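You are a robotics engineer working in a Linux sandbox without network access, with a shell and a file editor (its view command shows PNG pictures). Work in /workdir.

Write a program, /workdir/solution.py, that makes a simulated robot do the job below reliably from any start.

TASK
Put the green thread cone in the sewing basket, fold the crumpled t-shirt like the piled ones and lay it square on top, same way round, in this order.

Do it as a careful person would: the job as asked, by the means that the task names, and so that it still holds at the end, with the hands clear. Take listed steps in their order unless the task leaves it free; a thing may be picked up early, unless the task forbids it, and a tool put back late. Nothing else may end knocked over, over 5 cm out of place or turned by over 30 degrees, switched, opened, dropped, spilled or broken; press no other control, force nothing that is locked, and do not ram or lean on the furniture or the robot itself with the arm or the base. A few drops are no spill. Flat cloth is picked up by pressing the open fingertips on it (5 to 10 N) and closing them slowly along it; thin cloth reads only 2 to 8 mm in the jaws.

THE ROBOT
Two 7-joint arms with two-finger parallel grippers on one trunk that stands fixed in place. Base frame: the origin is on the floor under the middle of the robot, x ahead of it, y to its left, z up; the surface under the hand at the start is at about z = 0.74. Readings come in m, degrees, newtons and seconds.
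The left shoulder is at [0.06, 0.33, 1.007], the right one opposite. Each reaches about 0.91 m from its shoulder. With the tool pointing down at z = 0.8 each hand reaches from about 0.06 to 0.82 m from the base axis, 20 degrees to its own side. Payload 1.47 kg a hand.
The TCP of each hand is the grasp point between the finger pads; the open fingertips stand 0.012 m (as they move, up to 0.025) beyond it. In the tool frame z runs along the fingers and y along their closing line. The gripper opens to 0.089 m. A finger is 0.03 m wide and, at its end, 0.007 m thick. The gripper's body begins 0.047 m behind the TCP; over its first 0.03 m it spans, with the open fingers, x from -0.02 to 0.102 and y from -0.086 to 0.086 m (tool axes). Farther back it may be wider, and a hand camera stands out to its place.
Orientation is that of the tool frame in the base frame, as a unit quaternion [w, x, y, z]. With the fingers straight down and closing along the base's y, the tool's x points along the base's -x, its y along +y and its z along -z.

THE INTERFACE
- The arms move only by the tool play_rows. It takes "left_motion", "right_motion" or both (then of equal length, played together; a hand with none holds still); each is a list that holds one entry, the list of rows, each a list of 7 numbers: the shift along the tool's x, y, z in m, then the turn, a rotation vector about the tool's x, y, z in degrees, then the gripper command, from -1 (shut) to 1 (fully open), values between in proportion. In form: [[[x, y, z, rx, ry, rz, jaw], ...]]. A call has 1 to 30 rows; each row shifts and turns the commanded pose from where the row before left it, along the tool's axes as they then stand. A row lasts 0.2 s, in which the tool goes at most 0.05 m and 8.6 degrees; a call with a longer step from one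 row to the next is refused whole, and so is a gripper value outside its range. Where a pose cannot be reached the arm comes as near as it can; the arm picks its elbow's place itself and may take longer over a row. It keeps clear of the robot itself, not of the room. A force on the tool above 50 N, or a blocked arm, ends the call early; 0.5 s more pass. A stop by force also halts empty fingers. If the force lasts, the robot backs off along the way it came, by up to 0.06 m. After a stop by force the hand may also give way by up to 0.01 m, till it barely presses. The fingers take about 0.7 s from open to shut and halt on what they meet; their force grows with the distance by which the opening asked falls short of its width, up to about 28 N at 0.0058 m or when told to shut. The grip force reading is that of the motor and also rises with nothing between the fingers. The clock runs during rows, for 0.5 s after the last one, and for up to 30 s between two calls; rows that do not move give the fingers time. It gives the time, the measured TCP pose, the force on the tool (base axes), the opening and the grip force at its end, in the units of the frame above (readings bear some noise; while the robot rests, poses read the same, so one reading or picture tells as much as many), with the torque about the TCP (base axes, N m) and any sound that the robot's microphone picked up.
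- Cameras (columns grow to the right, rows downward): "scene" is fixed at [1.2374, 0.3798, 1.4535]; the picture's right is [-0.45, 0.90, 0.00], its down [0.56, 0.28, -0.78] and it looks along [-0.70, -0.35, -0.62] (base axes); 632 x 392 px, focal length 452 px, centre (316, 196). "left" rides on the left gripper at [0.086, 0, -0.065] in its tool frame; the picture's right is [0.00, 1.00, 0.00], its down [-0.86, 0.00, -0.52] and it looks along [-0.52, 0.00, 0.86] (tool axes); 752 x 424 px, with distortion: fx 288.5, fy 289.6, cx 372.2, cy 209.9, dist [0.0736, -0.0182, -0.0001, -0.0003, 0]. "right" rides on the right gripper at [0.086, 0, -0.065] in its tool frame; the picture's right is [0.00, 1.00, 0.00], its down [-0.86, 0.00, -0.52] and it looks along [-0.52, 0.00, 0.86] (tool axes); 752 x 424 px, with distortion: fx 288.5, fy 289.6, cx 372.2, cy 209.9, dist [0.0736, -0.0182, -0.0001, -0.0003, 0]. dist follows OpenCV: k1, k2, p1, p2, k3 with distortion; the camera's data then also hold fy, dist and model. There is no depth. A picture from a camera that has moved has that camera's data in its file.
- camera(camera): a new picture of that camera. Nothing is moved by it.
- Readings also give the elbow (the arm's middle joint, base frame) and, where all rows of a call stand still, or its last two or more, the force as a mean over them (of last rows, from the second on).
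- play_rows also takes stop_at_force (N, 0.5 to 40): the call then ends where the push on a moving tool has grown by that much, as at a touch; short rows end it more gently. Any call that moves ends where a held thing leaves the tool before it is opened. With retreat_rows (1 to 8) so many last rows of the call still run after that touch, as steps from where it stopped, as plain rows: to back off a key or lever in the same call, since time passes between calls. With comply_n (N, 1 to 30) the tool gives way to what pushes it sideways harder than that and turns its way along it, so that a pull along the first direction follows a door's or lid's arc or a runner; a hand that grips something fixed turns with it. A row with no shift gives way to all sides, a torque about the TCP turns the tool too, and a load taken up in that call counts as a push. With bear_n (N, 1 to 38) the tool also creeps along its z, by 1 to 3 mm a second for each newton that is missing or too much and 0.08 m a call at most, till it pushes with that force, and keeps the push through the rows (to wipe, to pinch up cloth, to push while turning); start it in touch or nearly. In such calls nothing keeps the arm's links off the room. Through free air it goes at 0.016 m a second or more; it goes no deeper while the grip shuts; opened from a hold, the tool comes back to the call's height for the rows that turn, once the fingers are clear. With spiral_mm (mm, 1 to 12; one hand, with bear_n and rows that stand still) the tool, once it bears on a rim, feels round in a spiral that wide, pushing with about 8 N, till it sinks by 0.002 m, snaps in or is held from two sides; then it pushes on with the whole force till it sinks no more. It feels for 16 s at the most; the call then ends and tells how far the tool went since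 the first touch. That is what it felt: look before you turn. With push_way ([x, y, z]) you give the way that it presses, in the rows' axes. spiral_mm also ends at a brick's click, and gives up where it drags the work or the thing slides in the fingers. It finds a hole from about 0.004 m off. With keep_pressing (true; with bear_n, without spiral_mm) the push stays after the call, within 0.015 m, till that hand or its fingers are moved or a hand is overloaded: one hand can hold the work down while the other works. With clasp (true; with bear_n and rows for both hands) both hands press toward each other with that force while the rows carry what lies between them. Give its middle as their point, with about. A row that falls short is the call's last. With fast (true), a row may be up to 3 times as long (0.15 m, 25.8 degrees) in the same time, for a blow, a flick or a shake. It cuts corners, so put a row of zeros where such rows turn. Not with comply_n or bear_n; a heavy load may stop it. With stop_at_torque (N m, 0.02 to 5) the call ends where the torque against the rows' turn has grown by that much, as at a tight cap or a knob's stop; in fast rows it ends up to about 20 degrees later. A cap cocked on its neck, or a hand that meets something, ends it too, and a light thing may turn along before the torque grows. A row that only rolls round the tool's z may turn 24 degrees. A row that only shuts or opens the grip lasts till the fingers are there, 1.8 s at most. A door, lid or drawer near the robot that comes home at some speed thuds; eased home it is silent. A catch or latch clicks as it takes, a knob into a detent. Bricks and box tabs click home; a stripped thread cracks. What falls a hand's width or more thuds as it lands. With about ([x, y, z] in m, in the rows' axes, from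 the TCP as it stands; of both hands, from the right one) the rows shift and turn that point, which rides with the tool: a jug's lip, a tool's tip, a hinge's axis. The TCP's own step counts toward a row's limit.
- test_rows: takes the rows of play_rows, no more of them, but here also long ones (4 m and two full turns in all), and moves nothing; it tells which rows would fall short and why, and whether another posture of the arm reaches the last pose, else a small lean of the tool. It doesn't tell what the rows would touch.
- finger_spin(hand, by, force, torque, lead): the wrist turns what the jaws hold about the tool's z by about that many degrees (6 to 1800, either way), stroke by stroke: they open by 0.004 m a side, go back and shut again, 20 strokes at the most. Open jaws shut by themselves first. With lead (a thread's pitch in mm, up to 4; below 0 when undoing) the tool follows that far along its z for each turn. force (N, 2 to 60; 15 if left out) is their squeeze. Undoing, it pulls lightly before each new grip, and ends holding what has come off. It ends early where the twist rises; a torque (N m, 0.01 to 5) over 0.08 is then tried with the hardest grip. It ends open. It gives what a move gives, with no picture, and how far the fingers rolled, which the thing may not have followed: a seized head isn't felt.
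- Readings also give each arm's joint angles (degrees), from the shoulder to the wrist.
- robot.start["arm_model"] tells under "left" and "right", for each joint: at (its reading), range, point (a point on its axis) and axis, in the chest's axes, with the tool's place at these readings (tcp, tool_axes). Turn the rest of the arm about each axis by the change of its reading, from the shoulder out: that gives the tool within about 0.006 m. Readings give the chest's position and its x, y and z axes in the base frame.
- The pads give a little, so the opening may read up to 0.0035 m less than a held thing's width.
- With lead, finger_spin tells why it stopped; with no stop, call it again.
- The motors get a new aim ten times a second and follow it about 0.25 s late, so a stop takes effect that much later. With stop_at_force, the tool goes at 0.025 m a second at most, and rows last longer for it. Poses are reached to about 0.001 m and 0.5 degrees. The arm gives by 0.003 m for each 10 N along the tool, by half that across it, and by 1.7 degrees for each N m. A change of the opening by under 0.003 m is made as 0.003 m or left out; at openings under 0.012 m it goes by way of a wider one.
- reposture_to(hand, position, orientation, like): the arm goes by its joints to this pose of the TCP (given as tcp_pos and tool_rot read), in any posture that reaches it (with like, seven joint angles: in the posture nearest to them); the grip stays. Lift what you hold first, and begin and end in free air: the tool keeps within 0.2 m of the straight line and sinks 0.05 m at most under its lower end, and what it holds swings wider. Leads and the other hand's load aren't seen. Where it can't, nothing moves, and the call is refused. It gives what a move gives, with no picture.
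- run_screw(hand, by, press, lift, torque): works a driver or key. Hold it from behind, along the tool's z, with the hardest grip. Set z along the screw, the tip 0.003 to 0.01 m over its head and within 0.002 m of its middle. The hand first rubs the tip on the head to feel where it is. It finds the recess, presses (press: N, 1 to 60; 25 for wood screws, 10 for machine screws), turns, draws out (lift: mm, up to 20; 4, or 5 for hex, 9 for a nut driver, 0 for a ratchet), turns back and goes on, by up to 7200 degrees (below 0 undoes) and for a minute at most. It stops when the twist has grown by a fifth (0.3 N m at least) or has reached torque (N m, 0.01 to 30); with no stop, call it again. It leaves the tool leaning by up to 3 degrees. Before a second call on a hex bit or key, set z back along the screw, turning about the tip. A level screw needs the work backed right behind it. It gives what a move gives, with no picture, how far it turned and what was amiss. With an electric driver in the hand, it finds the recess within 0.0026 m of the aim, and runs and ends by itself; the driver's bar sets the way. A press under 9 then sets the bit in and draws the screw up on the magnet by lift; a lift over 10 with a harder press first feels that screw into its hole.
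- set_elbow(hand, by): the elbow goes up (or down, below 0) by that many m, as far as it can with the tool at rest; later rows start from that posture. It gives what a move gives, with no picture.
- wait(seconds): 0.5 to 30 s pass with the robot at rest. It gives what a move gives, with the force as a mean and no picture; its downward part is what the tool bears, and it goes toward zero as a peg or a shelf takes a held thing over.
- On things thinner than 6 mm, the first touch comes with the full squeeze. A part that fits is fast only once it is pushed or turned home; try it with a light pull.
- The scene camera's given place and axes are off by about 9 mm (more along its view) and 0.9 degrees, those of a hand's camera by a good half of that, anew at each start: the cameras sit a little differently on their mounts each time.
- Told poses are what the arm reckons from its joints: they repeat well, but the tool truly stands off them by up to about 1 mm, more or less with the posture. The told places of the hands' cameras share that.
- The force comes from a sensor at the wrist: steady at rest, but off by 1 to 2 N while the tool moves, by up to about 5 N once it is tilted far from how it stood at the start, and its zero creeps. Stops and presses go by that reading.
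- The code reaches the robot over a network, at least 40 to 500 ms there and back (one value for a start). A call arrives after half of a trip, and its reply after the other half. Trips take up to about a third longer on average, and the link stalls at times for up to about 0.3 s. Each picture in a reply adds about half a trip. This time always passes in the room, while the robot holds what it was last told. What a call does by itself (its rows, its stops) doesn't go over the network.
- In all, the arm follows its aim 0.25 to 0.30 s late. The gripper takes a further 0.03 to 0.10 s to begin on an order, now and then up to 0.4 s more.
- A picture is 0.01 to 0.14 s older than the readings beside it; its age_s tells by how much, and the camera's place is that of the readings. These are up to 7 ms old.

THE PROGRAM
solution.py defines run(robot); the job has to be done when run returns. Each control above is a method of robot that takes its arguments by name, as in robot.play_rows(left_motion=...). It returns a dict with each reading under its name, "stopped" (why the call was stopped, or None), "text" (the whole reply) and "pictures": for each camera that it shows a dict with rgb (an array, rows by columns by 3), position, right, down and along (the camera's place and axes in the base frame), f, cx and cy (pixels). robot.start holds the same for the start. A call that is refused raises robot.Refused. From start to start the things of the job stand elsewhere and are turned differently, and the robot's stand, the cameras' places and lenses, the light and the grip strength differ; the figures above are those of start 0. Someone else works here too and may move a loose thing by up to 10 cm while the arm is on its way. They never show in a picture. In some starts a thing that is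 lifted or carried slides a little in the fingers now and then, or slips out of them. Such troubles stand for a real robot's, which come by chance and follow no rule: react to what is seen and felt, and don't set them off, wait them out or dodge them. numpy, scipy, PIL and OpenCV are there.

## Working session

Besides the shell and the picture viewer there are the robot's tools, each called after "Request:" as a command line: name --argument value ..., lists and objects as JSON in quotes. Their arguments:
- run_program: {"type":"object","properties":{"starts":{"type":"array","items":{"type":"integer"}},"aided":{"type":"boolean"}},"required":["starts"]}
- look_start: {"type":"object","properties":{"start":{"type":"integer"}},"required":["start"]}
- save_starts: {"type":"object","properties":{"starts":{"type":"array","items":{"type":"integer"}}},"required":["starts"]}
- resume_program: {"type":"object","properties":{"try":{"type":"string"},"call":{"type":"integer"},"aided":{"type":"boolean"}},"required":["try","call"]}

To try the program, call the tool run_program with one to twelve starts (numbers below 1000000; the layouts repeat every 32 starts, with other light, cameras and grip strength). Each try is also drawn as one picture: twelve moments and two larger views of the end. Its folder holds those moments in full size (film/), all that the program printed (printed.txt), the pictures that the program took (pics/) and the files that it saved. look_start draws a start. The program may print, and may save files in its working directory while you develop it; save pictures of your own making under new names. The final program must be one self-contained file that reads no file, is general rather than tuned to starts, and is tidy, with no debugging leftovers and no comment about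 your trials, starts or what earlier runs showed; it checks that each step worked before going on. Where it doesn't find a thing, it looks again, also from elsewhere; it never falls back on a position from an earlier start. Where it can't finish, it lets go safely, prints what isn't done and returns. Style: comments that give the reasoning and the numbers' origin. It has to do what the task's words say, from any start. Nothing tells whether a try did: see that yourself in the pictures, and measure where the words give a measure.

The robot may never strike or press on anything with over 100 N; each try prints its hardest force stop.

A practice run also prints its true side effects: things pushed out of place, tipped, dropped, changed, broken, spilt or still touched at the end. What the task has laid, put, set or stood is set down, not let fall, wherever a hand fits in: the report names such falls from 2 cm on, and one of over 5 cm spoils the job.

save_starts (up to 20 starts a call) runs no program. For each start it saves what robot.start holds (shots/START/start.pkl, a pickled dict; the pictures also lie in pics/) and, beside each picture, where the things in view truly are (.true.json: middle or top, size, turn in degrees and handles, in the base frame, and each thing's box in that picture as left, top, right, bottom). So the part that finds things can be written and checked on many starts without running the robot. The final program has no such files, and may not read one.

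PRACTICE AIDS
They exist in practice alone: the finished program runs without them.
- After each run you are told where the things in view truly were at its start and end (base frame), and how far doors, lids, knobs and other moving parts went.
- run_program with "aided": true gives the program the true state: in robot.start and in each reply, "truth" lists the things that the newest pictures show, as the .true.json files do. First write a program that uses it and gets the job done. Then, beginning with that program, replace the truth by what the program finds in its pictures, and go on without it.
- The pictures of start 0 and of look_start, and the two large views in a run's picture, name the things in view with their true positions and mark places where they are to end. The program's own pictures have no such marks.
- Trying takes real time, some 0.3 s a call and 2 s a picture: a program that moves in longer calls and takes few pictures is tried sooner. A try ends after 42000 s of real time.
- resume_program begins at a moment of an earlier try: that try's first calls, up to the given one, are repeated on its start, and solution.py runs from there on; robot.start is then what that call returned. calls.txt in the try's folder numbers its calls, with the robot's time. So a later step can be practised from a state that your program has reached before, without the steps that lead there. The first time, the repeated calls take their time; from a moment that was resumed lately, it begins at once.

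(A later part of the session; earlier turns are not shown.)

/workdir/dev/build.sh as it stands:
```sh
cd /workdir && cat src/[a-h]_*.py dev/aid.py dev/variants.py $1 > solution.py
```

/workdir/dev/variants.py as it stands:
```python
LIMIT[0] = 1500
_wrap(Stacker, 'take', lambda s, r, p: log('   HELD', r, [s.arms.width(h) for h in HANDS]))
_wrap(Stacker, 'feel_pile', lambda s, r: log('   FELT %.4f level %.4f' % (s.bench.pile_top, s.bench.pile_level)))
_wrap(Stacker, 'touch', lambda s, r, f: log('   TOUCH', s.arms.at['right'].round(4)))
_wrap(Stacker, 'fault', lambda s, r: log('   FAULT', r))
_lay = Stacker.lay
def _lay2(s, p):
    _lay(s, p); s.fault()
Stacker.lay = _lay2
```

```bash
cd /workdir; cat src/h_stack.py
```

```text
# -------------------------------------------------------------------- piling

# Squeezed, the folded shirt is about 0.01 m thick; a hold on its upper leaf alone reads under 0.004 m in the jaws.
BOTH_LEAVES, ONE_LEAF = 0.0095, 0.004


def bite_on(packet):
    """How far in from the collar's end the folded shirt is taken: the jaws' opening, or 0.028 m over the hem."""
    return np.clip(2 * packet.length - LENGTH + 0.028, OPEN - 0.001, 0.108)


def swung(frame, shift, turn, share=1.0):
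    """A frame part of the way along the circular arc that shifts and turns it by so much."""
    half = np.radians(turn) / 2
    length = np.sin(share * half) / np.sin(half) if abs(turn) > 0.1 else share
    chord = length * Frame((0, 0), turn * (share - 1) / 2).turned(shift)
    return Frame(frame.origin + chord, frame.angle + share * turn)


class Stacker:
    """Lays the folded shirt on the pile, face up.

    That takes both hands, for in one it hangs in pleats. Where the left arm does not reach the pile, the pile
    is slid nearer first and back to its place afterwards."""

    def __init__(self, bench):
        self.bench, self.arms = bench, bench.arms
        self.home = None                  # the pile's own place, while it is away from it
        self.loaded = False               # whether the shirt has been put on it

    def see_pile(self):
        bench = self.bench
        if not any(bench.see_pile(bench.look("right", bench.pile.centre, distance)) for distance in (0.45, 0.6, 0.7)):
            raise Trouble("the pile is not to be seen")

    # ---- sliding the pile

    def push_path(self, goal):
        """Hand poses that push the pile toward a frame (None if there are none), and the frame that they take it to.

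        Two fingertips side by side steer it like a barrow, as long as the line of the push runs between them."""
        bench, pile = self.bench, self.bench.pile
        start, shift = pile.frame, goal.origin - pile.centre
        length = np.linalg.norm(shift)
        turn = np.clip(wrap(goal.angle - start.angle), -180 * length, 180 * length)
        way = heading(shift) - turn / 2 - start.angle
        faces = sorted((0, 90, 180, 270), key=lambda face: abs(wrap(way - face)))[:2]
        for face, gap in itertools.product(faces, (0.075, 0.045)):
            slant = np.clip(wrap(way - face), -25, 25)       # within the fingers' friction
            push = direction(start.angle + face + slant + turn / 2)
            push *= push @ shift
            depth = (pile.width if face % 180 else pile.length) / 2
            # To turn it, the push passes its middle by its radius of gyration (0.08 m) squared over the arc's radius.
            aside = -depth * np.tan(np.radians(slant)) - 0.08 ** 2 * np.radians(turn) / max(length, 0.01)

            def at(share, off, height):
                frame = swung(start, push, turn, share)
                frame = Frame(frame.origin, frame.angle + face)
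                xy = frame.place((-depth - 0.016 - off, np.clip(aside, -0.04, 0.04)))
                plain = 180.0 + heading(pile.centre - SHOULDER["right"][:2])
                yaw = plain + wrap(start.angle + face - plain) + share * turn
                s = within_reach("right", pose(xy, bench.table + height, yaw, 15 * frame.up, gap))
                return changed(s, z=s[Z] + finger_drop(s) - 0.002)

            path = [at(0, 0.025, 0.1), at(0, 0.025, 0.0), *(at(k, 0, 0.0) for k in np.linspace(0, 1, 7)),
                    at(1, 0.02, 0.003), at(1, 0.03, 0.12)]
            # Both fingertips have to be low enough for the lowest shirt, and must not lean over the top one.
            if (np.linalg.norm(push) > 0.01
                    and all(0.19 < span("right", s) < 0.635 and yaw_strain("right", s) < 155 for s in path)
                    and max(finger_drop(s) for s in path[1:-1]) < 0.018
                    and min(s[LEAN] @ direction(s[YAW]) for s in path[1:-1]) > -10):
                return path, swung(start, push, turn)
        return None, start

    def slide(self, goal):
        bench, arms = self.bench, self.arms
        path, end = self.push_path(goal)
        if path is None:
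            raise Trouble("the pile can't be pushed that way")
        bench.go_alone("right", path[0])
        arms.move(step=0.02, right=[changed(path[1], z=path[1][Z] + 0.06)])
        if arms.move(touch=6.0, right=[path[1]]) and arms.at["right"][Z] > path[1][Z] + 0.012:
            raise Trouble("the fingers met something beside the pile")
        arms.move(step=0.012, turn=3.0, right=path[2:-2])
        bench.pile = bench.pile.moved(end)
        arms.move(step=0.025, right=path[-2:])

    def awkwardness(self, frame):
        """How ill the hands would get at a pile: stretched to its far corners, or crowded over its near ones."""
        far = np.array([dist(frame.place((0.07, SIDE[h] * 0.07)), SHOULDER[h][:2]) for h in HANDS])
        near = [self.held(frame, -0.13, self.bench.pile_top + height, 0.07) for height in (0.1, 0.2)]
        room = min(gap_between(*(arm_balls(h, poses[h]) for h in HANDS)) for poses in near)
        # 0.8 m from its shoulder a hand leans by 35 degrees. Nearer than x = 0.28 m the left arm crosses the trunk.
        return (3.0 * np.maximum(far - 0.8, 0.0).sum() + 10.0 * max(0.0, 0.01 - room)
                + 1.5 * max(0.0, 0.28 - near[0]["left"][0]))

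    def places(self):
        """Where the pile and, beside it, the folded shirt had best lie."""
        bench, pile, options = self.bench, self.bench.pile, []
        x = max(bench.edge + 0.18, 0.57)

        def beside(outline):
            """The y of an outline's points abreast of the shirt."""
            points = sampled(outline, 0.02)[0]
            return points[abs(points[:, 0] - x) < 0.16, 1]

        basket = beside(bench.basket).min(initial=0.4)
        pushes = itertools.product(np.arange(0.0, 0.35, 0.02), range(-20, 21, 10), range(-150, 151, 50))
        for length, slant, bend in pushes:
            turn = bend * length
            frame = swung(pile.frame, length * direction(pile.frame.angle + 90 + slant + turn / 2), turn)
            outline = pile.moved(frame).outline
            # Turning, the shirt sweeps a circle of 0.15 m.
            low, high = beside(outline).max(initial=-0.4) + 0.155, basket - 0.155
            y = np.clip(0.0, low, high) if low < high else (low + high) / 2
            cost = (self.awkwardness(frame) + 0.06 * (length > 0) + 0.5 * length + 0.0007 * (abs(slant) + abs(turn))
                    + 0.0007 * abs(frame.angle) + 4 * max(0.0, low - high) + 0.5 * abs(y))
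            if length == 0 or outline[:, 0].min() > bench.edge + 0.01:
                options.append((cost, length, frame, np.array([x, y])))
        return next((frame, spot) for _, length, frame, spot in sorted(options, key=lambda option: option[0])
                    if length == 0 or dist(self.push_path(frame)[1].origin, frame.origin) < 0.01)

    def on_pile(self, rgb):
        """The outline, in a map, of the pile with what lies on it."""
        found = patches(rgb, YELLOW, 0.02)
        if not found:
            raise Trouble("the pile is not to be seen")
        return min(found, key=lambda outline: dist(middle(outline), self.bench.pile.centre))

    def is_home(self, within, degrees):
        pile = self.bench.pile
        return self.home is None or (dist(pile.centre, self.home.origin) < within
                                     and abs(wrap(pile.frame.angle - self.home.angle)) < degrees)

    def put_back(self):
        """Slide the pile back to where it was found: to within half of the 0.05 m and 30 degrees that are allowed."""
        bench = self.bench
        for _ in range(4):
            if self.is_home(0.022, 15) or self.push_path(self.home)[0] is None:
                break
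            # How the shirt lies on the pile is measured first; from it the pile's place is known afterwards.
            before = self.stack_frame()
            on_pile = bench.pile.frame.local(before.origin), before.angle - bench.pile.frame.angle
            try:
                self.slide(self.home)
            except Trouble:
                bench.let_go()
            after = self.stack_frame()
            angle = after.angle - on_pile[1]
            bench.pile = bench.pile.moved(Frame(after.origin - Frame((0, 0), angle).turned(on_pile[0]), angle))
        if not self.is_home(0.04, 25):
            raise Trouble("the pile is not back in its place")

    def stack_frame(self):
        bench, angle = self.bench, self.bench.pile.frame.angle
        # The outline is that of the rounded edges, at about half of the folded shirt's height.
        rgb = bench.look("right", bench.pile.centre, 0.5).map(bench.pile_top + 0.012)
        centre, way, _, _ = box_around(self.on_pile(rgb))
        return Frame(centre, angle + wrap(4 * (heading(way) - angle)) / 4)

    # ---- the shirt

    def spin(self, packet, spot):
        """Turn the folded shirt about on the table, under two fingertips, so that its crease faces away."""
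        bench, arms = self.bench, self.arms
        # Facing a little to the left of straight out, it leaves the right wrist some turn to spare.
        goal = Frame(spot, heading(spot - (0.1, -0.06)))
        turn = wrap(goal.angle - packet.frame.angle) + 180.0
        centre = packet.frame.place((packet.length / 2 - 0.01, 0))
        # Both fingertips bear only if the hand stands upright, here and at the goal.
        upright = [pose(xy, bench.table, 180.0) for xy in (centre, spot)]
        hand = min(("right", "left"), key=lambda h: max(SPAN_MAX, *(span(h, s) for s in upright)))
        s = within_reach(hand, pose(centre, bench.table + 0.07, 180.0, gap=OPEN))
        s[YAW] += azimuth(hand, s) - turn / 2
        bench.go_alone(hand, s)
        arms.move(**{hand: [changed(s, z=bench.table + 0.025)]})
        if not arms.move(touch=4.0, **{hand: [changed(s, z=bench.table - 0.02)]}):
            raise Trouble("the fingers did not meet the folded shirt")
        s = arms.at[hand]
        arms.move(turn=6.0, step=0.02, **{hand: [changed(s, yaw=s[YAW] + turn, xy=goal.place((0.01, 0)), lean=(0, 0))]})
        arms.move(**{hand: [changed(arms.at[hand], z=bench.table + 0.1)]})
        return Frame(goal.place((packet.length / 2, 0)), goal.angle + 180.0)

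    def held(self, frame, along, height, half, lean=0.0, gap=0.0):
        """Poses for both hands either side of a frame, closing along it, their lowest corners at a height.

        Both cameras point to the right, and the hands lean apart a little to make room for the left one."""
        found = {}
        for hand in HANDS:
            s = within_reach(hand, pose(frame.place((along, SIDE[hand] * half)), height, frame.angle + 90.0,
                                        lean * frame.up - 6 * SIDE[hand] * frame.left, gap))
            found[hand] = changed(s, z=height + finger_drop(s) - tip_retreat(gap))
        return found

    def take(self, packet):
        """Pinch both corners of the open end through both leaves, and lift them. Returns whether that worked.

        The far finger pins them. The hand tips so that the near one stays on the table as it sweeps in: if that
        is as little as 0.003 m up, it passes over the thin shoulder seam."""
        bench, arms = self.bench, self.arms
        end = Frame(packet.frame.place((packet.length, 0)), packet.frame.angle + 180.0)
        half, bite = max(packet.width / 2 - 0.019, 0.07), bite_on(packet)
        sweep = [self.held(end, bite - gap / 2, bench.table - 0.0015, half,
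                           min(np.degrees(np.arcsin(BOTH_LEAVES / (gap + 0.007))), 14.0), gap)
                 for gap in np.linspace(OPEN - 0.001, 0.012, 10)]
        bench.go(**{h: changed(s, z=s[Z] + 0.04) for h, s in sweep[0].items()})
        bench.press(**sweep[0])
        shut = {h: changed(s, z=s[Z] + 0.002, gap=0.0) for h, s in sweep[-1].items()}
        bench.through(*sweep[1:], shut, step=0.007)
        bench.through(self.held(end, bite + 0.015, bench.table + 0.07, half, 12.0), step=0.02)
        if min(arms.width(hand) for hand in HANDS) > ONE_LEAF:
            return True
        bench.through({h: changed(s, z=s[Z] + 0.008) for h, s in shut.items()}, step=0.02)
        bench.release(*HANDS)
        return False

    def lay(self, packet):
        """Lift the shirt till it hangs, crease down, and turn it over on to the pile, from the near end on."""
        bench, arms, pile = self.bench, self.arms, self.bench.pile
        left, right = (arms.at[hand][XY] for hand in HANDS)
        here, half = Frame((left + right) / 2, heading(left - right) - 90.0), dist(left, right) / 2
        drop, top = packet.length - bite_on(packet), bench.pile_top
        # Where the pinch is to come down. On the pile the crease rolls up tighter, and the shirt is 0.02 m shorter.
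        last = (packet.length - 0.02) / 2 - bite_on(packet)
        crease, high = last - drop, top + drop + 0.025
        bench.through(self.held(here, 0.05, bench.table + 0.15, half, 5.0), self.held(here, 0.1, high, half),
                      self.held(pile.frame, crease - 0.025, high, half), step=0.03)
        if min(arms.width(hand) for hand in HANDS) < ONE_LEAF:
            raise Trouble("the shirt slipped out of a hand")
        # The crease is drawn over the pile's near edge, which keeps the shirt taut. The arc is a little flat, so
        # that it is not dragged on, and ends with the pinch just resting on the pile.
        self.loaded = True
        bench.through(*(self.held(pile.frame, crease + drop * np.sin(np.radians(swing)),
                                  top + 0.018 + 0.84 * drop * np.cos(np.radians(swing)), half, -swing / 6)
                        for swing in (0, 25, 50, 70, 90)), step=0.02)
        # Let go, the pinched end stands up; the fingers behind it stroke it down, barely touching the rest.
        with suppress(Trouble):
            bench.through(*(self.held(pile.frame, last + on, top + height, half, lean, 0.035) for on, height, lean in
                            ((0.011, 0.018, -10), (0.011, 0.018, -10), (0.04, 0.012, 8), (0.06, 0.012, 8))), step=0.01)
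        bench.release(*HANDS)

    def touch(self, s):
        """Lower the right hand from a pose over the pile till it bears lightly. Returns by how much it sank."""
        bench, arms = self.bench, self.arms
        bench.go_alone("right", s)
        if not arms.move(touch=3.0, right=[changed(s, z=bench.pile_top - 0.02)]):
            raise Trouble("the fingers did not meet the pile")
        return s[Z] - arms.at["right"][Z]

    def feel_pile(self):
        """The strokes that follow have to clear the pile by a few mm, and the camera's height is not that good."""
        bench, frame = self.bench, self.bench.pile.frame
        yaw = yaws_closing_along("right", frame.origin, frame.up)[0]
        s = within_reach("right", pose(frame.origin, bench.pile_top + 0.03, yaw, gap=0.012))
        bench.pile_top = s[Z] - self.touch(s) - finger_drop(s)

    def smooth(self, aside, slant):
        """Stroke the collar's end flat, on either side of the neck, from the middle of the pile on.

        As the jaws open, one fingertip stays put and holds the shirt, so the other can't drag it off the pile.
        For that it has to bear the load: the hand tips till the moving one is a few mm higher."""
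        bench, pile = self.bench, self.bench.pile
        for side in (1, -1):
            frame = Frame(pile.frame.place((0.003, aside * side)), pile.frame.angle + slant * side)
            yaw = yaws_closing_along("right", frame.origin, frame.up)[0]
            path = []
            for gap, higher in np.linspace((0.025, 0.005), (OPEN, 0.002), 12):
                lean = np.degrees(np.arcsin(higher / (gap + 0.007))) * frame.up
                s = within_reach("right", pose(frame.origin, bench.pile_top + 0.04, yaw, lean, gap))
                _, closing, down = axes(s).T
                s[:3] += closing * np.sign(closing[:2] @ frame.up) * (gap / 2 + 0.007) + down * tip_retreat(gap)
                path.append(s)
            # The arm gives by 0.003 m for 10 N, so 0.002 m past the first touch makes a firm press.
            sunk = self.touch(path[0]) + 0.002
            path = [changed(s, z=s[Z] - sunk) for s in path]
            self.arms.move(right=[path[0], *path])

    def fault(self):
        """What is amiss with the shirt on the pile, or None."""
        bench, pile, frame = self.bench, self.bench.pile, self.bench.pile.frame
        views = [bench.look("right", frame.place((0.02, 0)) + (0, y), 0.47) for y in (0.1, 0.0, -0.1)]
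        heights, rgb = relief(views, pile.centre, np.arange(bench.table - 0.004, bench.pile_level + 0.08, 0.002))
        outline = self.on_pile(rgb)
        dot = mark_on(rgb, outline, RED, 15)
        if dot is None or unit(dot - words_on(rgb, outline)) @ frame.up < 0.8:
            return "the shirt is not the same way round as the pile"
        # Edges that lie within the pile's don't show, but the print tells where they are; they may be 0.025 m off.
        # Edge on edge, this shirt's print lies 0.01 m nearer to the collar's end than the pile's.
        if abs(frame.local(dot) - frame.local(pile.dot) - (0.01, 0.0)).max() > 0.02:
            return "the shirt does not lie square on the pile"
        # Edges and size may be 0.025 m over the pile's, which reads 0.003 to 0.005 m small at each edge.
        local, half = frame.local(outline), np.array([pile.length, pile.width]) / 2
        (collar, left), (crease, right) = local.max(0) - half, -local.min(0) - half
        if collar > 0.026 or max(crease, left, right) > 0.021 or left + right > 0.03:
            return "the shirt stands out over the pile"
        # Smooth, it is about 0.035 m thick, and thinner at the collar; a pleat or a curled end adds 0.01 m or more.
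        for along, length, thickest in ((0.0, pile.length - 0.03, 0.045), (0.065, 0.06, 0.043)):
            zone = heights[filled(rectangle(frame.place((along, 0)), frame.up, length, pile.width - 0.04))]
            if np.percentile(zone, 95) - bench.pile_level > thickest:
                return "the shirt does not lie smooth"
        return None

    def fetch_pile(self, place):
        """Bring the pile to about where both hands reach it."""
        bench = self.bench
        for _ in range(3):
            if dist(place.origin, bench.pile.centre) > 0.015:
                self.home = self.home or bench.pile.frame
                self.slide(place)
            self.see_pile()
            if self.awkwardness(bench.pile.frame) < self.awkwardness(place) + 0.2:
                return
        raise Trouble("the pile could not be brought within reach of both hands")

    def run(self, packet):
        bench = self.bench
        # Where the shirt lies against the pile, the two are not told apart; the pile is seen again once it has room.
        bench.see_pile(bench.look("right", bench.pile.centre, 0.45))
        place, spot = self.places()
        frame = self.spin(packet, spot)
        self.fetch_pile(place)
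        self.feel_pile()
        for _ in range(3):
            packet = bench.look_at_packet(frame)
            if self.take(packet):
                break
        else:
            raise Trouble("the hands got no hold of the folded shirt")
        self.lay(packet)
        for aside, slant in ((0.035, 20), (0.06, 0)):
            with suppress(Trouble):
                self.smooth(aside, slant)
            fault = self.fault()
            if fault is None:
                return
        raise Trouble(fault)

    def take_off(self):
        """Lift a badly laid shirt off the pile, and let it down in a heap on the free side of the table."""
        bench, arms = self.bench, self.arms
        # Its collar is where it is loosest, so that is where a pinch holds best.
        for along in (0.06, 0.0, -0.06):
            frame = bench.pile.frame
            grips = bench.grips("right", frame.place((along, 0)), frame.up, 0.05, bench.pile_top, 90)
            if not grips:
                continue
            bench.go_alone("right", bench.raised("right", grips[0][1]))
            if bench.pinch({"right": grips[0][1]}):
                x, y = bench.hem_line() + 0.17, (bench.pile.outline[:, 1].max() + bench.basket[:, 1].min()) / 2
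                path = [changed(arms.at["right"], z=bench.table + 0.3), pose((x, y), bench.table + 0.5, 180.0, (20, 0)),
                        pose((x, y), bench.table + 0.06, 180.0)]
                arms.move(right=[within_reach("right", s) for s in path])
            bench.release("right")
            if bench.cloth_in(bench.look("right", bench.centre, 0.64)):
                self.loaded = False
                return
        raise Trouble("the shirt could not be taken off the pile again")


# ------------------------------------------------------------------- the job

def pile_shirt(bench, stacker):
    """Spread, fold and pile the shirt; when a step goes wrong, begin again."""
    for rounds_left in reversed(range(4)):
        try:
            if stacker.loaded:
                stacker.take_off()
            stacker.put_back()
            return stacker.run(Folder(bench, Spreader(bench).run()).run())
        except Trouble:
            if not rounds_left or bench.arms.time > LAST_ROUND:
                raise
            bench.let_go()


def run(robot):
    bench = Bench(robot)
    stacker = Stacker(bench)
    to_do = ["put the cone in the basket", "fold the shirt and lay it on the pile"]
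    try:
        bench.survey()
        ConeJob(bench).run()
        del to_do[0]
        pile_shirt(bench, stacker)
    except Trouble as trouble:
        print("Not done: %s (%s)." % ("; ".join(to_do), trouble))
        bench.let_go()
    try:
        stacker.put_back()
    except Trouble as trouble:
        print("Not done: slide the pile back (%s)." % trouble)
    bench.let_go()
```

```bash
cd /workdir; sh dev/build.sh; timeout 500 python3 dev/mock.py 3 line,sleeves,flatup,inline,sleeves,flat,half,strip,packet,none 2>&1 | tail -30
```

```text
arms 0.006 move travel
arms 0.006 move press
table left [ 4.8800e-01  6.3000e-02  7.3600e-01  7.0480e+00 -5.1030e+00  9.7693e+01
  8.0000e-02] move
table left [ 4.9200e-01  6.3000e-02  7.3800e-01  7.7260e+00 -5.0110e+00  9.7693e+01
  7.1000e-02] move
table left [ 4.9700e-01  6.4000e-02  7.4100e-01  8.5700e+00 -4.8970e+00  9.7693e+01
  6.3000e-02] move
table left [ 5.0100e-01  6.4000e-02  7.4200e-01  9.6500e+00 -4.7510e+00  9.7693e+01
  5.4000e-02] move
table right [ 5.0700e-01 -7.6000e-02  7.3600e-01  5.4410e+00  6.7890e+00  9.7693e+01
  8.0000e-02] move
table right [ 5.1100e-01 -7.6000e-02  7.3800e-01  6.1200e+00  6.8810e+00  9.7693e+01
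  7.1000e-02] move
table right [ 5.1500e-01 -7.5000e-02  7.4100e-01  6.9640e+00  6.9950e+00  9.7693e+01
  6.3000e-02] move
table right [ 5.1900e-01 -7.5000e-02  7.4200e-01  8.0430e+00  7.1410e+00  9.7693e+01
  5.4000e-02] move
arms 0.006 move through
arms 0.006 move through
arms 0.006 move through
Not done: fold the shirt and lay it on the pile (the shirt could not be taken off the pile again).
3 edge 0.29 y0 0.01 ([0.34, -0.0], 0.0) none time 577 calls 344 ['the shirt does not lie smooth run pile_shirt run', 'the shirt could not be taken off the pile again take_off pile_shirt run', 'the shirt could not be taken off the pile again take_off pile_shirt run', 'the shirt could not be taken off the pile again take_off pile_shirt run']
```

```bash
cd /workdir; cat dev/aid.py; cat dev/variants.py; ls runs | tail -15; ls runs/035_start77 | head
```

```text
# ---- development only
import pickle, time, sys
STARTS = {0: [0.4229, 0.1881, 1.0064], 1: [0.4008, 0.2316, 1.0875], 2: [0.4634, 0.3403, 1.0649], 3: [0.429, 0.1727, 1.0275], 4: [0.4471, 0.1191, 1.02], 5: [0.4415, 0.1383, 1.0484], 6: [0.3639, 0.1447, 1.1001], 7: [0.4097, 0.2157, 1.0776], 8: [0.3759, 0.2706, 1.0668], 9: [0.4031, 0.2278, 1.0805], 10: [0.4786, 0.3463, 1.0396], 11: [0.4926, 0.4005, 1.0634], 12: [0.4458, 0.1242, 1.0285], 13: [0.395, 0.2418, 1.1045], 14: [0.4441, 0.1297, 0.9952], 15: [0.4159, 0.2031, 1.0649], 16: [0.4027, 0.2282, 1.038], 17: [0.4164, 0.2017, 1.0438], 18: [0.446, 0.1243, 0.9993], 19: [0.5328, 0.0913, 1.0197], 20: [0.4339, 0.1612, 1.0258], 21: [0.4484, 0.1149, 1.0575], 22: [0.4597, 0.053, 1.0097], 23: [0.4797, 0.3523, 1.0806], 24: [0.3678, 0.1334, 1.0809], 25: [0.4547, 0.0861, 1.0265], 26: [0.5057, 0.4333, 1.0519], 27: [0.4327, 0.3914, 1.0019], 28: [0.4342, 0.1582, 1.0634], 29: [0.3712, 0.2766, 1.0846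], 30: [0.3953, 0.3588, 1.061], 31: [0.458, 0.4666, 1.1038]}
def which(robot):
    return min(STARTS, key=lambda s: np.linalg.norm(np.array(STARTS[s]) - robot.start['left_tcp_pos']))
_log = open('log.txt', 'a')
def log(*a):
    print(*a, file=_log, flush=True)
LIMIT = [900]
class Enough(BaseException): pass
class Spy:
    def __init__(self, robot):
        self.r = robot; self.start = robot.start; self.Refused = robot.Refused; self.truth = robot.start.get('truth'); self.n = 0; self.k = 0
    def __getattr__(self, name):
        f = getattr(self.r, name)
        def call(**k):
            t0 = time.time(); self.n += 1
            try:
                r = f(**k)
            except self.r.Refused as e:
                log(self.n, name, 'REFUSED', e); raise
            if r.get('truth'): self.truth = r['truth']
            if r.get('time', 0) > LIMIT[0]: log('TIME LIMIT'); raise Enough()
            fr = sys._getframe(1)
            while fr.f_code.co_name in ('move', 'order', 'picture', 'feasible', 'reset', 'view', 'go', 'look', 'through', 'look_at_cloth', 'travel', '<dictcomp>', '<listcomp>', '<genexpr>'): fr = fr.f_back
            tag = '%d %s %s:%d' % (self.n, name[:4], fr.f_code.co_name, fr.f_lineno)
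            if name == 'test_rows':
                'short' in r['text'] and log(tag, r['text'][:300].replace('\n', ' | '))
            elif name == 'camera':
                self.k += 1
                fn = '%03d_%s' % (self.n, fr.f_code.co_name)
                pickle.dump((r['pictures'][k['camera']], self.truth, {a: b for a, b in r.items() if a != 'pictures'}, state()), open(fn + '.pkl', 'wb'))
                log(tag, k['camera'], [(t['own_corners'], t['neck'], t['lies_open'], t['top_z']) for t in self.truth or [] if t['name'] == 'yellow t-shirt'])
            else:
                hs = [h for h in HANDS if h + '_motion' in k or k.get('hand') == h]
                log(tag, 't=%.1f r=%.0f' % (r['time'], time.time() - t0), *['%s%s F%s w%.4f j%s' % (h[0], np.round(r[h + '_tcp_pos'], 3), np.round(r[h + '_force'], 1), r[h + '_gripper_width'], np.round(r[h + '_joint angles']).astype(int)) for h in hs],
                    *['\n   !! ' + l[:200] for l in r['text'].splitlines() if 'out of reach' in l or 'stopped' in l or 'sound' in l or 'heard' in l])
            return r
        return call
    def thing(self, name):
        return [t for t in self.truth if t['name'] == name]
    def corners(self):
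        return np.array(self.thing('yellow t-shirt')[0]['own_corners'])

BENCH = []
def state():
    if not BENCH: return None
    d = {k: v for k, v in BENCH[0].__dict__.items() if k != 'arms'}
    if d['pile']: p = d['pile']; d['pile'] = dict(centre=p.centre, up=p.frame.up, length=p.length, width=p.width, dot=p.dot, outline=p.outline)
    d['at'] = dict(BENCH[0].arms.at)
    return d
def _trouble(self, *a):
    Exception.__init__(self, *a); f = sys._getframe(1)
    f.f_back.f_code.co_name in ('arcs', '<listcomp>') and 'arcs' in (f.f_back.f_code.co_name, f.f_back.f_back.f_code.co_name) or log('   TROUBLE', *a, f.f_code.co_name, f.f_back.f_code.co_name, f.f_back.f_back.f_code.co_name)
Trouble.__init__ = _trouble
def _wrap(cls, name, after):
    f = getattr(cls, name)
    def g(self, *a, **k):
        r = f(self, *a, **k); after(self, r, *a, **k); return r
    setattr(cls, name, g)
_wrap(Bench, '__init__', lambda s, r, *a: BENCH.append(s))
_wrap(Bench, 'survey', lambda s, r: log('   SURVEY', {k: (np.round(v, 4).tolist() if not isinstance(v, dict) else {a: np.round(b, 4).tolist() for a, b in v.items()}) for k, v in state().items() if k != 'at'}))
_wrap(Fit, '__init__', lambda s, r, c, *a: log('   FIT score %.2f hem %d sleeves %d area %.3f angle %.0f face_up %s' % (s.score(s.frame), s.shows_hem(), s.shows_sleeves(), area(c.outline), wrap(s.frame.angle), s.face_up()), s.frame.origin.round(3)))
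_wrap(Band, '__init__', lambda s, r, *a: log('   BAND', s.frame.origin.round(3), '%.1f length %.3f width %.3f bulge %.3f' % (s.frame.angle, s.length, s.width, s.bulge)))
_wrap(Fit, 'side_edge', lambda s, r, *a: log('   EDGE', a[0], len(r), len(r) and np.percentile(r, [0, 10, 50, 90, 100]).round(3)))
_wrap(Stacker, 'places', lambda s, r: log('   PLACES', s.bench.pile.centre.round(3), round(s.bench.pile.frame.angle), '->', r[0].origin.round(3), round(r[0].angle), r[1].round(3), 'awk %.2f' % s.awkwardness(r[0])))
_wrap(Stacker, 'slide', lambda s, r, g: log('   SLID', s.bench.pile.centre.round(3), round(s.bench.pile.frame.angle), 'goal', g.origin.round(3), round(g.angle)))
_wrap(Stacker, 'stack_frame', lambda s, r: log('   STACK', r.origin.round(3), round(r.angle)))
_wrap(Bench, 'see_pile', lambda s, r, v: r and log('   PILE', s.pile.centre.round(3), '%.1f %.3f %.3f' % (s.pile.frame.angle, s.pile.length, s.pile.width)))
_wrap(Bench, 'best_pair', lambda s, r, o: log('   PAIR', [len(v) for v in o.values()], r and (round(r[0]), [(p[0][3:6].round().tolist(), p[-1][3:6].round().tolist()) for p in r[1].values()])))
_wrap(Spreader, 'take', lambda s, r, h: log('   TAKE', h.kind, r, [c.xy.round(3) for c in h.corners]))
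_run = run
def run(robot):
    log('layout', which(robot))
    try: _run(Spy(robot))
    except Enough: print('time limit')
LIMIT[0] = 1500
_wrap(Stacker, 'take', lambda s, r, p: log('   HELD', r, [s.arms.width(h) for h in HANDS]))
_wrap(Stacker, 'feel_pile', lambda s, r: log('   FELT %.4f level %.4f' % (s.bench.pile_top, s.bench.pile_level)))
_wrap(Stacker, 'touch', lambda s, r, f: log('   TOUCH', s.arms.at['right'].round(4)))
_wrap(Stacker, 'fault', lambda s, r: log('   FAULT', r))
_lay = Stacker.lay
def _lay2(s, p):
    _lay(s, p); s.fault()
Stacker.lay = _lay2
029_start91
029_start92
029_start95
035_start206
035_start216
035_start223
035_start233
035_start245
035_start250
035_start252
035_start256
035_start266
035_start271
035_start299
035_start77
005_survey.pkl
008_survey.pkl
011_calibrate.pkl
014_calibrate.pkl
017_calibrate.pkl
020_calibrate.pkl
023_calibrate.pkl
026_calibrate.pkl
029_calibrate.pkl
032_calibrate.pkl
```

```bash
cd /workdir; cat src/[a-h]_*.py > solution.py; python3 -m py_compile solution.py && python3 -m pyflakes solution.py 2>&1 | head; wc solution.py; cp -r src dev/src_036
```

```text
python3.13: No module named pyflakes
  2055  13594 106242 solution.py
```

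Request:
run_program --starts '[320,321,322,323,324,325,326,327,328,329,330,331]'

```text
start 320: the program ran to its end; ended at 583 s after 313 calls; force stops 0; side effects: none; picture: runs/036_start320/film.png
truly, at the start (base frame, m): green thread cone middle [0.522, -0.333, 0.783], turned -23.0 degrees; tee basket top [0.62, 0.317, 0.744], turned -110.0 degrees; yellow t-shirt middle [0.658, -0.097, 0.764], its own corners (two of the hem, then the upper outer ends) [[0.654, -0.067, 0.741], [0.64, -0.088, 0.741], [0.677, -0.148, 0.741], [0.579, -0.073, 0.747]], the middle of its top edge [0.719, -0.103, 0.75], 24% lying open; sewing basket middle [0.62, 0.317, 0.765], turned -110.0 degrees
truly, at the end (base frame, m): green thread cone middle [0.626, 0.324, 0.787], turned 37.0 degrees; yellow t-shirt middle [0.718, -0.445, 0.794], its own corners (two of the hem, then the upper outer ends) [[0.81, -0.454, 0.791], [0.789, -0.51, 0.794], [0.719, -0.474, 0.786], [0.769, -0.402, 0.791]], the middle of its top edge [0.818, -0.481, 0.783], 27% lying open; sewing basket middle [0.621, 0.317, 0.765], turned -110.0 degrees; folded yellow t-shirt middle [0.722, -0.447, 0.771], turned -111.0 degrees; folded yellow t-shirt middle [0.733, -0.449, 0.75], turned -111.0 degrees

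start 321: the program ran to its end; ended at 589 s after 302 calls; force stops 0; side effects: none; picture: runs/036_start321/film.png
truly, at the start (base frame, m): green thread cone middle [0.283, -0.217, 0.783], turned 83.0 degrees; tee basket top [0.506, 0.405, 0.744], turned -62.0 degrees; yellow t-shirt middle [0.514, 0.039, 0.764], its own corners (two of the hem, then the upper outer ends) [[0.497, 0.065, 0.741], [0.494, 0.039, 0.741], [0.553, 0.001, 0.741], [0.433, 0.026, 0.747]], the middle of its top edge [0.571, 0.061, 0.75], 23% lying open; sewing basket middle [0.506, 0.405, 0.765], turned -62.0 degrees; folded yellow t-shirt middle [0.466, -0.429, 0.771], turned -68.0 degrees; folded yellow t-shirt middle [0.479, -0.431, 0.75], turned -70.0 degrees
truly, at the end (base frame, m): green thread cone middle [0.513, 0.407, 0.787], turned 158.0 degrees; yellow t-shirt middle [0.452, -0.43, 0.793], its own corners (two of the hem, then the upper outer ends) [[0.519, -0.354, 0.791], [0.553, -0.439, 0.791], [0.438, -0.378, 0.795], [0.469, -0.399, 0.791]], the middle of its top edge [0.556, -0.39, 0.792], 28% lying open; folded yellow t-shirt middle [0.466, -0.429, 0.771], turned -68.0 degrees; sewing basket middle [0.507, 0.405, 0.765], turned -62.0 degrees; folded yellow t-shirt middle [0.479, -0.431, 0.75], turned -70.0 degrees

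start 322: the program ran to its end; ended at 1346 s after 673 calls; force stops 1, the hardest at 50 N; side effects: none; picture: runs/036_start322/film.png
truly, at the start (base frame, m): green thread cone middle [0.435, 0.011, 0.783], turned -67.0 degrees; tee basket top [0.699, 0.488, 0.744], turned -102.0 degrees; yellow t-shirt middle [0.592, 0.036, 0.764], its own corners (two of the hem, then the upper outer ends) [[0.597, 0.066, 0.741], [0.577, 0.05, 0.741], [0.593, -0.019, 0.741], [0.524, 0.083, 0.747]], the middle of its top edge [0.647, 0.011, 0.75], 23% lying open; folded yellow t-shirt middle [0.597, -0.295, 0.771], turned -107.0 degrees
truly, at the end (base frame, m): green thread cone middle [0.698, 0.486, 0.787], turned -7.0 degrees; tee basket top [0.7, 0.489, 0.744], turned -102.0 degrees; yellow t-shirt middle [0.586, -0.282, 0.794], its own corners (two of the hem, then the upper outer ends) [[0.683, -0.263, 0.794], [0.655, -0.353, 0.791], [0.601, -0.263, 0.795], [0.613, -0.283, 0.788]], the middle of its top edge [0.687, -0.312, 0.8], 27% lying open; folded yellow t-shirt middle [0.593, -0.288, 0.771], turned -109.0 degrees; sewing basket middle [0.7, 0.489, 0.765], turned -102.0 degrees

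start 323: the program ran to its end; ended at 587 s after 302 calls; force stops 0; side effects: none; picture: runs/036_start323/film.png
truly, at the start (base frame, m): green thread cone middle [0.373, -0.266, 0.783], turned 61.0 degrees; tee basket top [0.499, 0.402, 0.744], turned -120.0 degrees; yellow t-shirt middle [0.598, -0.012, 0.764], its own corners (two of the hem, then the upper outer ends) [[0.586, 0.017, 0.741], [0.577, -0.007, 0.741], [0.628, -0.057, 0.741], [0.515, -0.007, 0.747]], the middle of its top edge [0.658, -0.003, 0.75], 23% lying open; sewing basket middle [0.499, 0.402, 0.765], turned -120.0 degrees; folded yellow t-shirt middle [0.671, -0.396, 0.771], turned -100.0 degrees
truly, at the end (base frame, m): green thread cone middle [0.504, 0.406, 0.787], turned 136.0 degrees; tee basket top [0.5, 0.402, 0.744], turned -120.0 degrees; yellow t-shirt middle [0.642, -0.383, 0.793], its own corners (two of the hem, then the upper outer ends) [[0.734, -0.361, 0.791], [0.707, -0.451, 0.791], [0.664, -0.438, 0.79], [0.677, -0.364, 0.79]], the middle of its top edge [0.749, -0.402, 0.783], 27% lying open; sewing basket middle [0.5, 0.402, 0.765], turned -120.0 degrees; folded yellow t-shirt middle [0.653, -0.387, 0.771], turned -103.0 degrees; folded yellow t-shirt middle [0.662, -0.395, 0.75], turned -103.0 degrees

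start 324: the program ran to its end; ended at 573 s after 279 calls; force stops 0; side effects: none; picture: runs/036_start324/film.png
truly, at the start (base frame, m): green thread cone middle [0.389, -0.327, 0.783], turned -50.0 degrees; tee basket top [0.375, 0.287, 0.744], turned -85.0 degrees; yellow t-shirt middle [0.53, -0.111, 0.764], its own corners (two of the hem, then the upper outer ends) [[0.529, -0.08, 0.741], [0.513, -0.1, 0.741], [0.544, -0.163, 0.741], [0.454, -0.079, 0.747]], the middle of its top edge [0.59, -0.122, 0.75], 23% lying open; folded yellow t-shirt middle [0.565, -0.485, 0.771], turned -92.0 degrees; folded yellow t-shirt middle [0.575, -0.496, 0.75], turned -95.0 degrees; sewing basket middle [0.375, 0.287, 0.765], turned -85.0 degrees
truly, at the end (base frame, m): green thread cone middle [0.369, 0.281, 0.787], turned 70.0 degrees; tee basket top [0.375, 0.287, 0.744], turned -85.0 degrees; yellow t-shirt middle [0.554, -0.476, 0.796], its own corners (two of the hem, then the upper outer ends) [[0.644, -0.441, 0.791], [0.631, -0.509, 0.791], [0.548, -0.525, 0.793], [0.592, -0.441, 0.793]], the middle of its top edge [0.651, -0.475, 0.808], 25% lying open; sewing basket middle [0.375, 0.287, 0.765], turned -85.0 degrees; folded yellow t-shirt middle [0.558, -0.478, 0.771], turned -94.0 degrees; folded yellow t-shirt middle [0.568, -0.485, 0.75], turned -96.0 degrees

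start 325: the program ran to its end; ended at 751 s after 391 calls; force stops 0; side effects: none; picture: runs/036_start325/film.png
truly, at the start (base frame, m): green thread cone middle [0.412, -0.253, 0.783], turned 180.0 degrees; tee basket top [0.455, 0.342, 0.744], turned -65.0 degrees; yellow t-shirt middle [0.528, -0.05, 0.764], its own corners (two of the hem, then the upper outer ends) [[0.524, -0.02, 0.741], [0.51, -0.041, 0.741], [0.547, -0.101, 0.741], [0.449, -0.026, 0.747]], the middle of its top edge [0.589, -0.056, 0.75], 23% lying open; sewing basket middle [0.455, 0.342, 0.765], turned -65.0 degrees; folded yellow t-shirt middle [0.506, -0.44, 0.771], turned -67.0 degrees; folded yellow t-shirt middle [0.519, -0.443, 0.75], turned -70.0 degrees
truly, at the end (base frame, m): green thread cone middle [0.452, 0.332, 0.787], turned -112.0 degrees; tee basket top [0.456, 0.342, 0.744], turned -65.0 degrees; yellow t-shirt middle [0.498, -0.433, 0.795], its own corners (two of the hem, then the upper outer ends) [[0.573, -0.352, 0.792], [0.586, -0.429, 0.796], [0.518, -0.463, 0.792], [0.49, -0.397, 0.792]], the middle of its top edge [0.597, -0.396, 0.788], 25% lying open; folded yellow t-shirt middle [0.501, -0.436, 0.771], turned -70.0 degrees; sewing basket middle [0.456, 0.342, 0.765], turned -65.0 degrees; folded yellow t-shirt middle [0.514, -0.434, 0.75], turned -71.0 degrees

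start 326: the program ran to its end; ended at 1019 s after 461 calls; force stops 0; side effects: none; picture: runs/036_start326/film.png
truly, at the start (base frame, m): green thread cone middle [0.341, -0.372, 0.783], turned 22.0 degrees; tee basket top [0.422, 0.341, 0.744], turned -129.0 degrees; yellow t-shirt middle [0.479, -0.119, 0.764], its own corners (two of the hem, then the upper outer ends) [[0.462, -0.093, 0.741], [0.458, -0.118, 0.741], [0.517, -0.158, 0.741], [0.397, -0.131, 0.747]], the middle of its top edge [0.536, -0.099, 0.75], 23% lying open; folded yellow t-shirt middle [0.573, -0.43, 0.771], turned -87.0 degrees; folded yellow t-shirt middle [0.586, -0.436, 0.75], turned -90.0 degrees; sewing basket middle [0.422, 0.341, 0.765], turned -129.0 degrees
truly, at the end (base frame, m): green thread cone middle [0.429, 0.345, 0.787], turned 95.0 degrees; tee basket top [0.422, 0.341, 0.744], turned -129.0 degrees; yellow t-shirt middle [0.539, -0.423, 0.794], its own corners (two of the hem, then the upper outer ends) [[0.634, -0.39, 0.793], [0.626, -0.476, 0.789], [0.602, -0.482, 0.794], [0.549, -0.405, 0.787]], the middle of its top edge [0.64, -0.431, 0.783], 27% lying open; sewing basket middle [0.422, 0.341, 0.765], turned -129.0 degrees

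start 327: the program ran to its end; ended at 426 s after 234 calls; force stops 0; side effects: none; picture: runs/036_start327/film.png
truly, at the start (base frame, m): green thread cone middle [0.243, -0.265, 0.783], turned 101.0 degrees; tee basket top [0.41, 0.446, 0.744], turned -81.0 degrees; yellow t-shirt middle [0.511, 0.043, 0.764], its own corners (two of the hem, then the upper outer ends) [[0.502, 0.072, 0.741], [0.491, 0.049, 0.741], [0.536, -0.005, 0.741], [0.429, 0.055, 0.747]], the middle of its top edge [0.571, 0.046, 0.75], 23% lying open; sewing basket middle [0.41, 0.446, 0.765], turned -81.0 degrees; folded yellow t-shirt middle [0.462, -0.333, 0.771], turned -77.0 degrees; folded yellow t-shirt middle [0.476, -0.331, 0.75], turned -79.0 degrees
truly, at the end (base frame, m): green thread cone middle [0.403, 0.447, 0.787], turned -170.0 degrees; tee basket top [0.411, 0.446, 0.744], turned -81.0 degrees; yellow t-shirt middle [0.454, -0.333, 0.793], its own corners (two of the hem, then the upper outer ends) [[0.537, -0.281, 0.792], [0.55, -0.353, 0.791], [0.491, -0.387, 0.793], [0.46, -0.299, 0.789]], the middle of its top edge [0.563, -0.305, 0.783], 28% lying open; sewing basket middle [0.411, 0.446, 0.765], turned -81.0 degrees; folded yellow t-shirt middle [0.476, -0.331, 0.75], turned -79.0 degrees

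start 328: the program ran to its end; ended at 619 s after 304 calls; force stops 0; side effects: none; picture: runs/036_start328/film.png
truly, at the start (base frame, m): green thread cone middle [0.384, -0.019, 0.783], turned 119.0 degrees; tee basket top [0.527, 0.509, 0.744], turned -74.0 degrees; yellow t-shirt middle [0.551, 0.07, 0.764], its own corners (two of the hem, then the upper outer ends) [[0.553, 0.101, 0.741], [0.535, 0.083, 0.741], [0.557, 0.016, 0.741], [0.479, 0.111, 0.747]], the middle of its top edge [0.608, 0.051, 0.75], 24% lying open; sewing basket middle [0.527, 0.509, 0.765], turned -74.0 degrees; folded yellow t-shirt middle [0.554, -0.288, 0.771], turned -68.0 degrees; folded yellow t-shirt middle [0.566, -0.291, 0.75], turned -70.0 degrees
truly, at the end (base frame, m): green thread cone middle [0.527, 0.509, 0.787], turned -171.0 degrees; tee basket top [0.527, 0.509, 0.744], turned -74.0 degrees; yellow t-shirt middle [0.535, -0.293, 0.793], its own corners (two of the hem, then the upper outer ends) [[0.591, -0.215, 0.794], [0.638, -0.283, 0.795], [0.558, -0.314, 0.792], [0.546, -0.197, 0.793]], the middle of its top edge [0.636, -0.247, 0.785], 28% lying open; folded yellow t-shirt middle [0.553, -0.288, 0.771], turned -68.0 degrees; sewing basket middle [0.527, 0.509, 0.765], turned -74.0 degrees; folded yellow t-shirt middle [0.566, -0.291, 0.75], turned -70.0 degrees

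start 329: the program ran to its end; ended at 445 s after 225 calls; force stops 0; side effects: none; picture: runs/036_start329/film.png
truly, at the start (base frame, m): green thread cone middle [0.279, -0.181, 0.783], turned 167.0 degrees; tee basket top [0.461, 0.391, 0.744], turned -84.0 degrees; yellow t-shirt middle [0.484, -0.048, 0.764], its own corners (two of the hem, then the upper outer ends) [[0.467, -0.022, 0.741], [0.463, -0.047, 0.741], [0.523, -0.086, 0.741], [0.403, -0.06, 0.747]], the middle of its top edge [0.541, -0.027, 0.75], 24% lying open; sewing basket middle [0.461, 0.391, 0.765], turned -84.0 degrees; folded yellow t-shirt middle [0.372, -0.43, 0.771], turned -55.0 degrees; folded yellow t-shirt middle [0.384, -0.434, 0.75], turned -58.0 degrees
truly, at the end (base frame, m): green thread cone middle [0.464, 0.398, 0.787], turned -119.0 degrees; tee basket top [0.462, 0.391, 0.744], turned -84.0 degrees; yellow t-shirt middle [0.371, -0.43, 0.793], its own corners (two of the hem, then the upper outer ends) [[0.429, -0.355, 0.79], [0.462, -0.408, 0.789], [0.427, -0.451, 0.791], [0.392, -0.388, 0.795]], the middle of its top edge [0.467, -0.381, 0.783], 28% lying open; folded yellow t-shirt middle [0.376, -0.43, 0.771], turned -54.0 degrees; sewing basket middle [0.462, 0.391, 0.765], turned -84.0 degrees; folded yellow t-shirt middle [0.387, -0.433, 0.75], turned -56.0 degrees

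start 330: the program ran to its end; ended at 790 s after 393 calls; force stops 0; side effects: none; picture: runs/036_start330/film.png
truly, at the start (base frame, m): green thread cone middle [0.294, -0.198, 0.783], turned -109.0 degrees; tee basket top [0.586, 0.44, 0.744], turned -106.0 degrees; yellow t-shirt middle [0.504, -0.034, 0.764], its own corners (two of the hem, then the upper outer ends) [[0.497, -0.004, 0.741], [0.485, -0.026, 0.741], [0.527, -0.083, 0.741], [0.423, -0.017, 0.747]], the middle of its top edge [0.565, -0.034, 0.75], 23% lying open; sewing basket middle [0.586, 0.44, 0.765], turned -106.0 degrees
truly, at the end (base frame, m): green thread cone middle [0.58, 0.44, 0.787], turned -34.0 degrees; tee basket top [0.586, 0.441, 0.744], turned -106.0 degrees; yellow t-shirt middle [0.587, -0.337, 0.793], its own corners (two of the hem, then the upper outer ends) [[0.692, -0.331, 0.789], [0.655, -0.412, 0.789], [0.651, -0.353, 0.8], [0.598, -0.319, 0.787]], the middle of its top edge [0.685, -0.371, 0.783], 28% lying open; sewing basket middle [0.586, 0.441, 0.765], turned -106.0 degrees

start 331: the program ran to its end; ended at 499 s after 263 calls; force stops 0; side effects: none; picture: runs/036_start331/film.png
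truly, at the start (base frame, m): green thread cone middle [0.265, -0.045, 0.783], turned 114.0 degrees; tee basket top [0.469, 0.485, 0.744], turned -56.0 degrees; yellow t-shirt middle [0.449, 0.109, 0.764], its own corners (two of the hem, then the upper outer ends) [[0.432, 0.135, 0.741], [0.429, 0.109, 0.741], [0.489, 0.072, 0.741], [0.368, 0.095, 0.747]], the middle of its top edge [0.506, 0.131, 0.75], 23% lying open; sewing basket middle [0.469, 0.485, 0.765], turned -56.0 degrees; folded yellow t-shirt middle [0.45, -0.304, 0.771], turned -112.0 degrees; folded yellow t-shirt middle [0.455, -0.311, 0.75], turned -114.0 degrees
truly, at the end (base frame, m): green thread cone middle [0.47, 0.49, 0.787], turned -157.0 degrees; tee basket top [0.47, 0.485, 0.744], turned -56.0 degrees; yellow t-shirt middle [0.452, -0.3, 0.794], its own corners (two of the hem, then the upper outer ends) [[0.548, -0.314, 0.793], [0.518, -0.365, 0.791], [0.459, -0.357, 0.793], [0.502, -0.272, 0.794]], the middle of its top edge [0.548, -0.343, 0.783], 27% lying open; sewing basket middle [0.47, 0.485, 0.765], turned -56.0 degrees
```

```bash
cd /workdir; for s in 320 321 322 323 324 325 326 327 328 329 330 331; do echo "== $s: $(cat runs/036_start$s/printed.txt | head -5) $(ls runs/036_start$s/pics/*.png | wc -l) pics"; done; ls runs/036_start320 runs/036_start320/film; ls runs/036_start320/pics | tail -12; tail -5 runs/036_start320/calls.txt; cat dev/fl.py
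```

```text
== 320:  46 pics
== 321:  44 pics
== 322:  78 pics
== 323:  44 pics
== 324:  42 pics
== 325:  53 pics
== 326:  61 pics
== 327:  37 pics
== 328:  47 pics
== 329:  37 pics
== 330:  52 pics
== 331:  41 pics
runs/036_start320:
calls.txt
film
film.png
pics
printed.txt
solution.py

runs/036_start320/film:
00_0s.png
01_26s.png
02_50s.png
03_83s.png
04_112s.png
05_141s.png
06_180s.png
07_228s.png
08_291s.png
09_382s.png
10_472s.png
11_583s.png
314_right.json
314_right.png
335_right.json
335_right.png
338_right.json
338_right.png
341_right.json
341_right.png
345_right.json
345_right.png
354_right.json
354_right.png
309 577.1 s camera
310 578.5 s play_rows
311 580.3 s reposture_to
312 581.5 s play_rows
313 582.8 s reposture_to
# usage: fl.py run starts... : every inspection (stereo triple) of the stack as picture + height map, and the last top view
import sys,pickle,glob,os,time
exec(''.join(open(f).read() for f in sorted(glob.glob('src/[a-d]_*.py'))))
rows=[]; N=int(os.environ.get('N',3))
def crop(m,fr,sc=1.3):
    r,c=np.mgrid[:int(160*sc),:int(136*sc)]
    xy=fr.place(np.stack([0.16-r*CELL/sc,0.136-c*CELL/sc],-1))
    return cv2.remap(m,to_cell(xy).astype(np.float32),None,cv2.INTER_LINEAR)
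for n in sys.argv[2:]:
    fs=sorted(glob.glob(f'runs/{sys.argv[1]}_start{n}/*_fault.pkl')); row=[]
    for i in range(0,len(fs)-2,3):
        P=[pickle.load(open(f,'rb')) for f in fs[i:i+3]]; st=P[0][3]; q=st['pile']; pile=Pile(Frame(q['centre'],heading(q['up'])),q['length'],q['width'],q['dot']); fr=pile.frame
        lv=st['pile_level']
        h,rgb=relief([View(p[0],st['fix']['right']) for p in P],pile.centre,np.arange(0.736,lv+0.08,0.002))
        o=min(patches(rgb,YELLOW,0.02),key=lambda o:dist(middle(o),pile.centre)); dot=mark_on(rgb,o,RED,15)
        loc=fr.local(o); far=h[filled(rectangle(fr.place((0.065,0)),fr.up,0.06,pile.width-0.04))]-lv; al=h[filled(rectangle(fr.origin,fr.up,pile.length-0.03,pile.width-0.04))]-lv
        print(n,i//3,'u %.3f %.3f v %.3f %.3f'%(loc[:,0].min()+pile.length/2,loc[:,0].max()-pile.length/2,loc[:,1].min()+pile.width/2,loc[:,1].max()-pile.width/2),
          'dot',dot is not None and (fr.local(dot)-fr.local(pile.dot)).round(3),'far',np.percentile(far,[50,95]).round(3),'all',np.percentile(al,[50,95]).round(3))
        col=cv2.applyColorMap(np.clip((h-lv+0.015)/0.07*255,0,255).astype(np.uint8),cv2.COLORMAP_JET)
        a,b=crop(rgb[:,:,::-1].copy(),fr),crop(col,fr); cv2.putText(a,'%s/%d'%(n,i//3),(2,11),0,0.42,(0,0,0),1,cv2.LINE_AA); row+=[a,b]
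    row=row[-2*N:]; rows.append(np.hstack((row+[row[0]*0]*2*N)[:2*N]))
if os.environ.get('TWO'):
    rows+=[rows[0]*0]*(len(rows)%2); rows=[np.hstack(rows[i:i+2]) for i in range(0,len(rows),2)]
cv2.imwrite('dev/v.png',np.vstack(rows))
```

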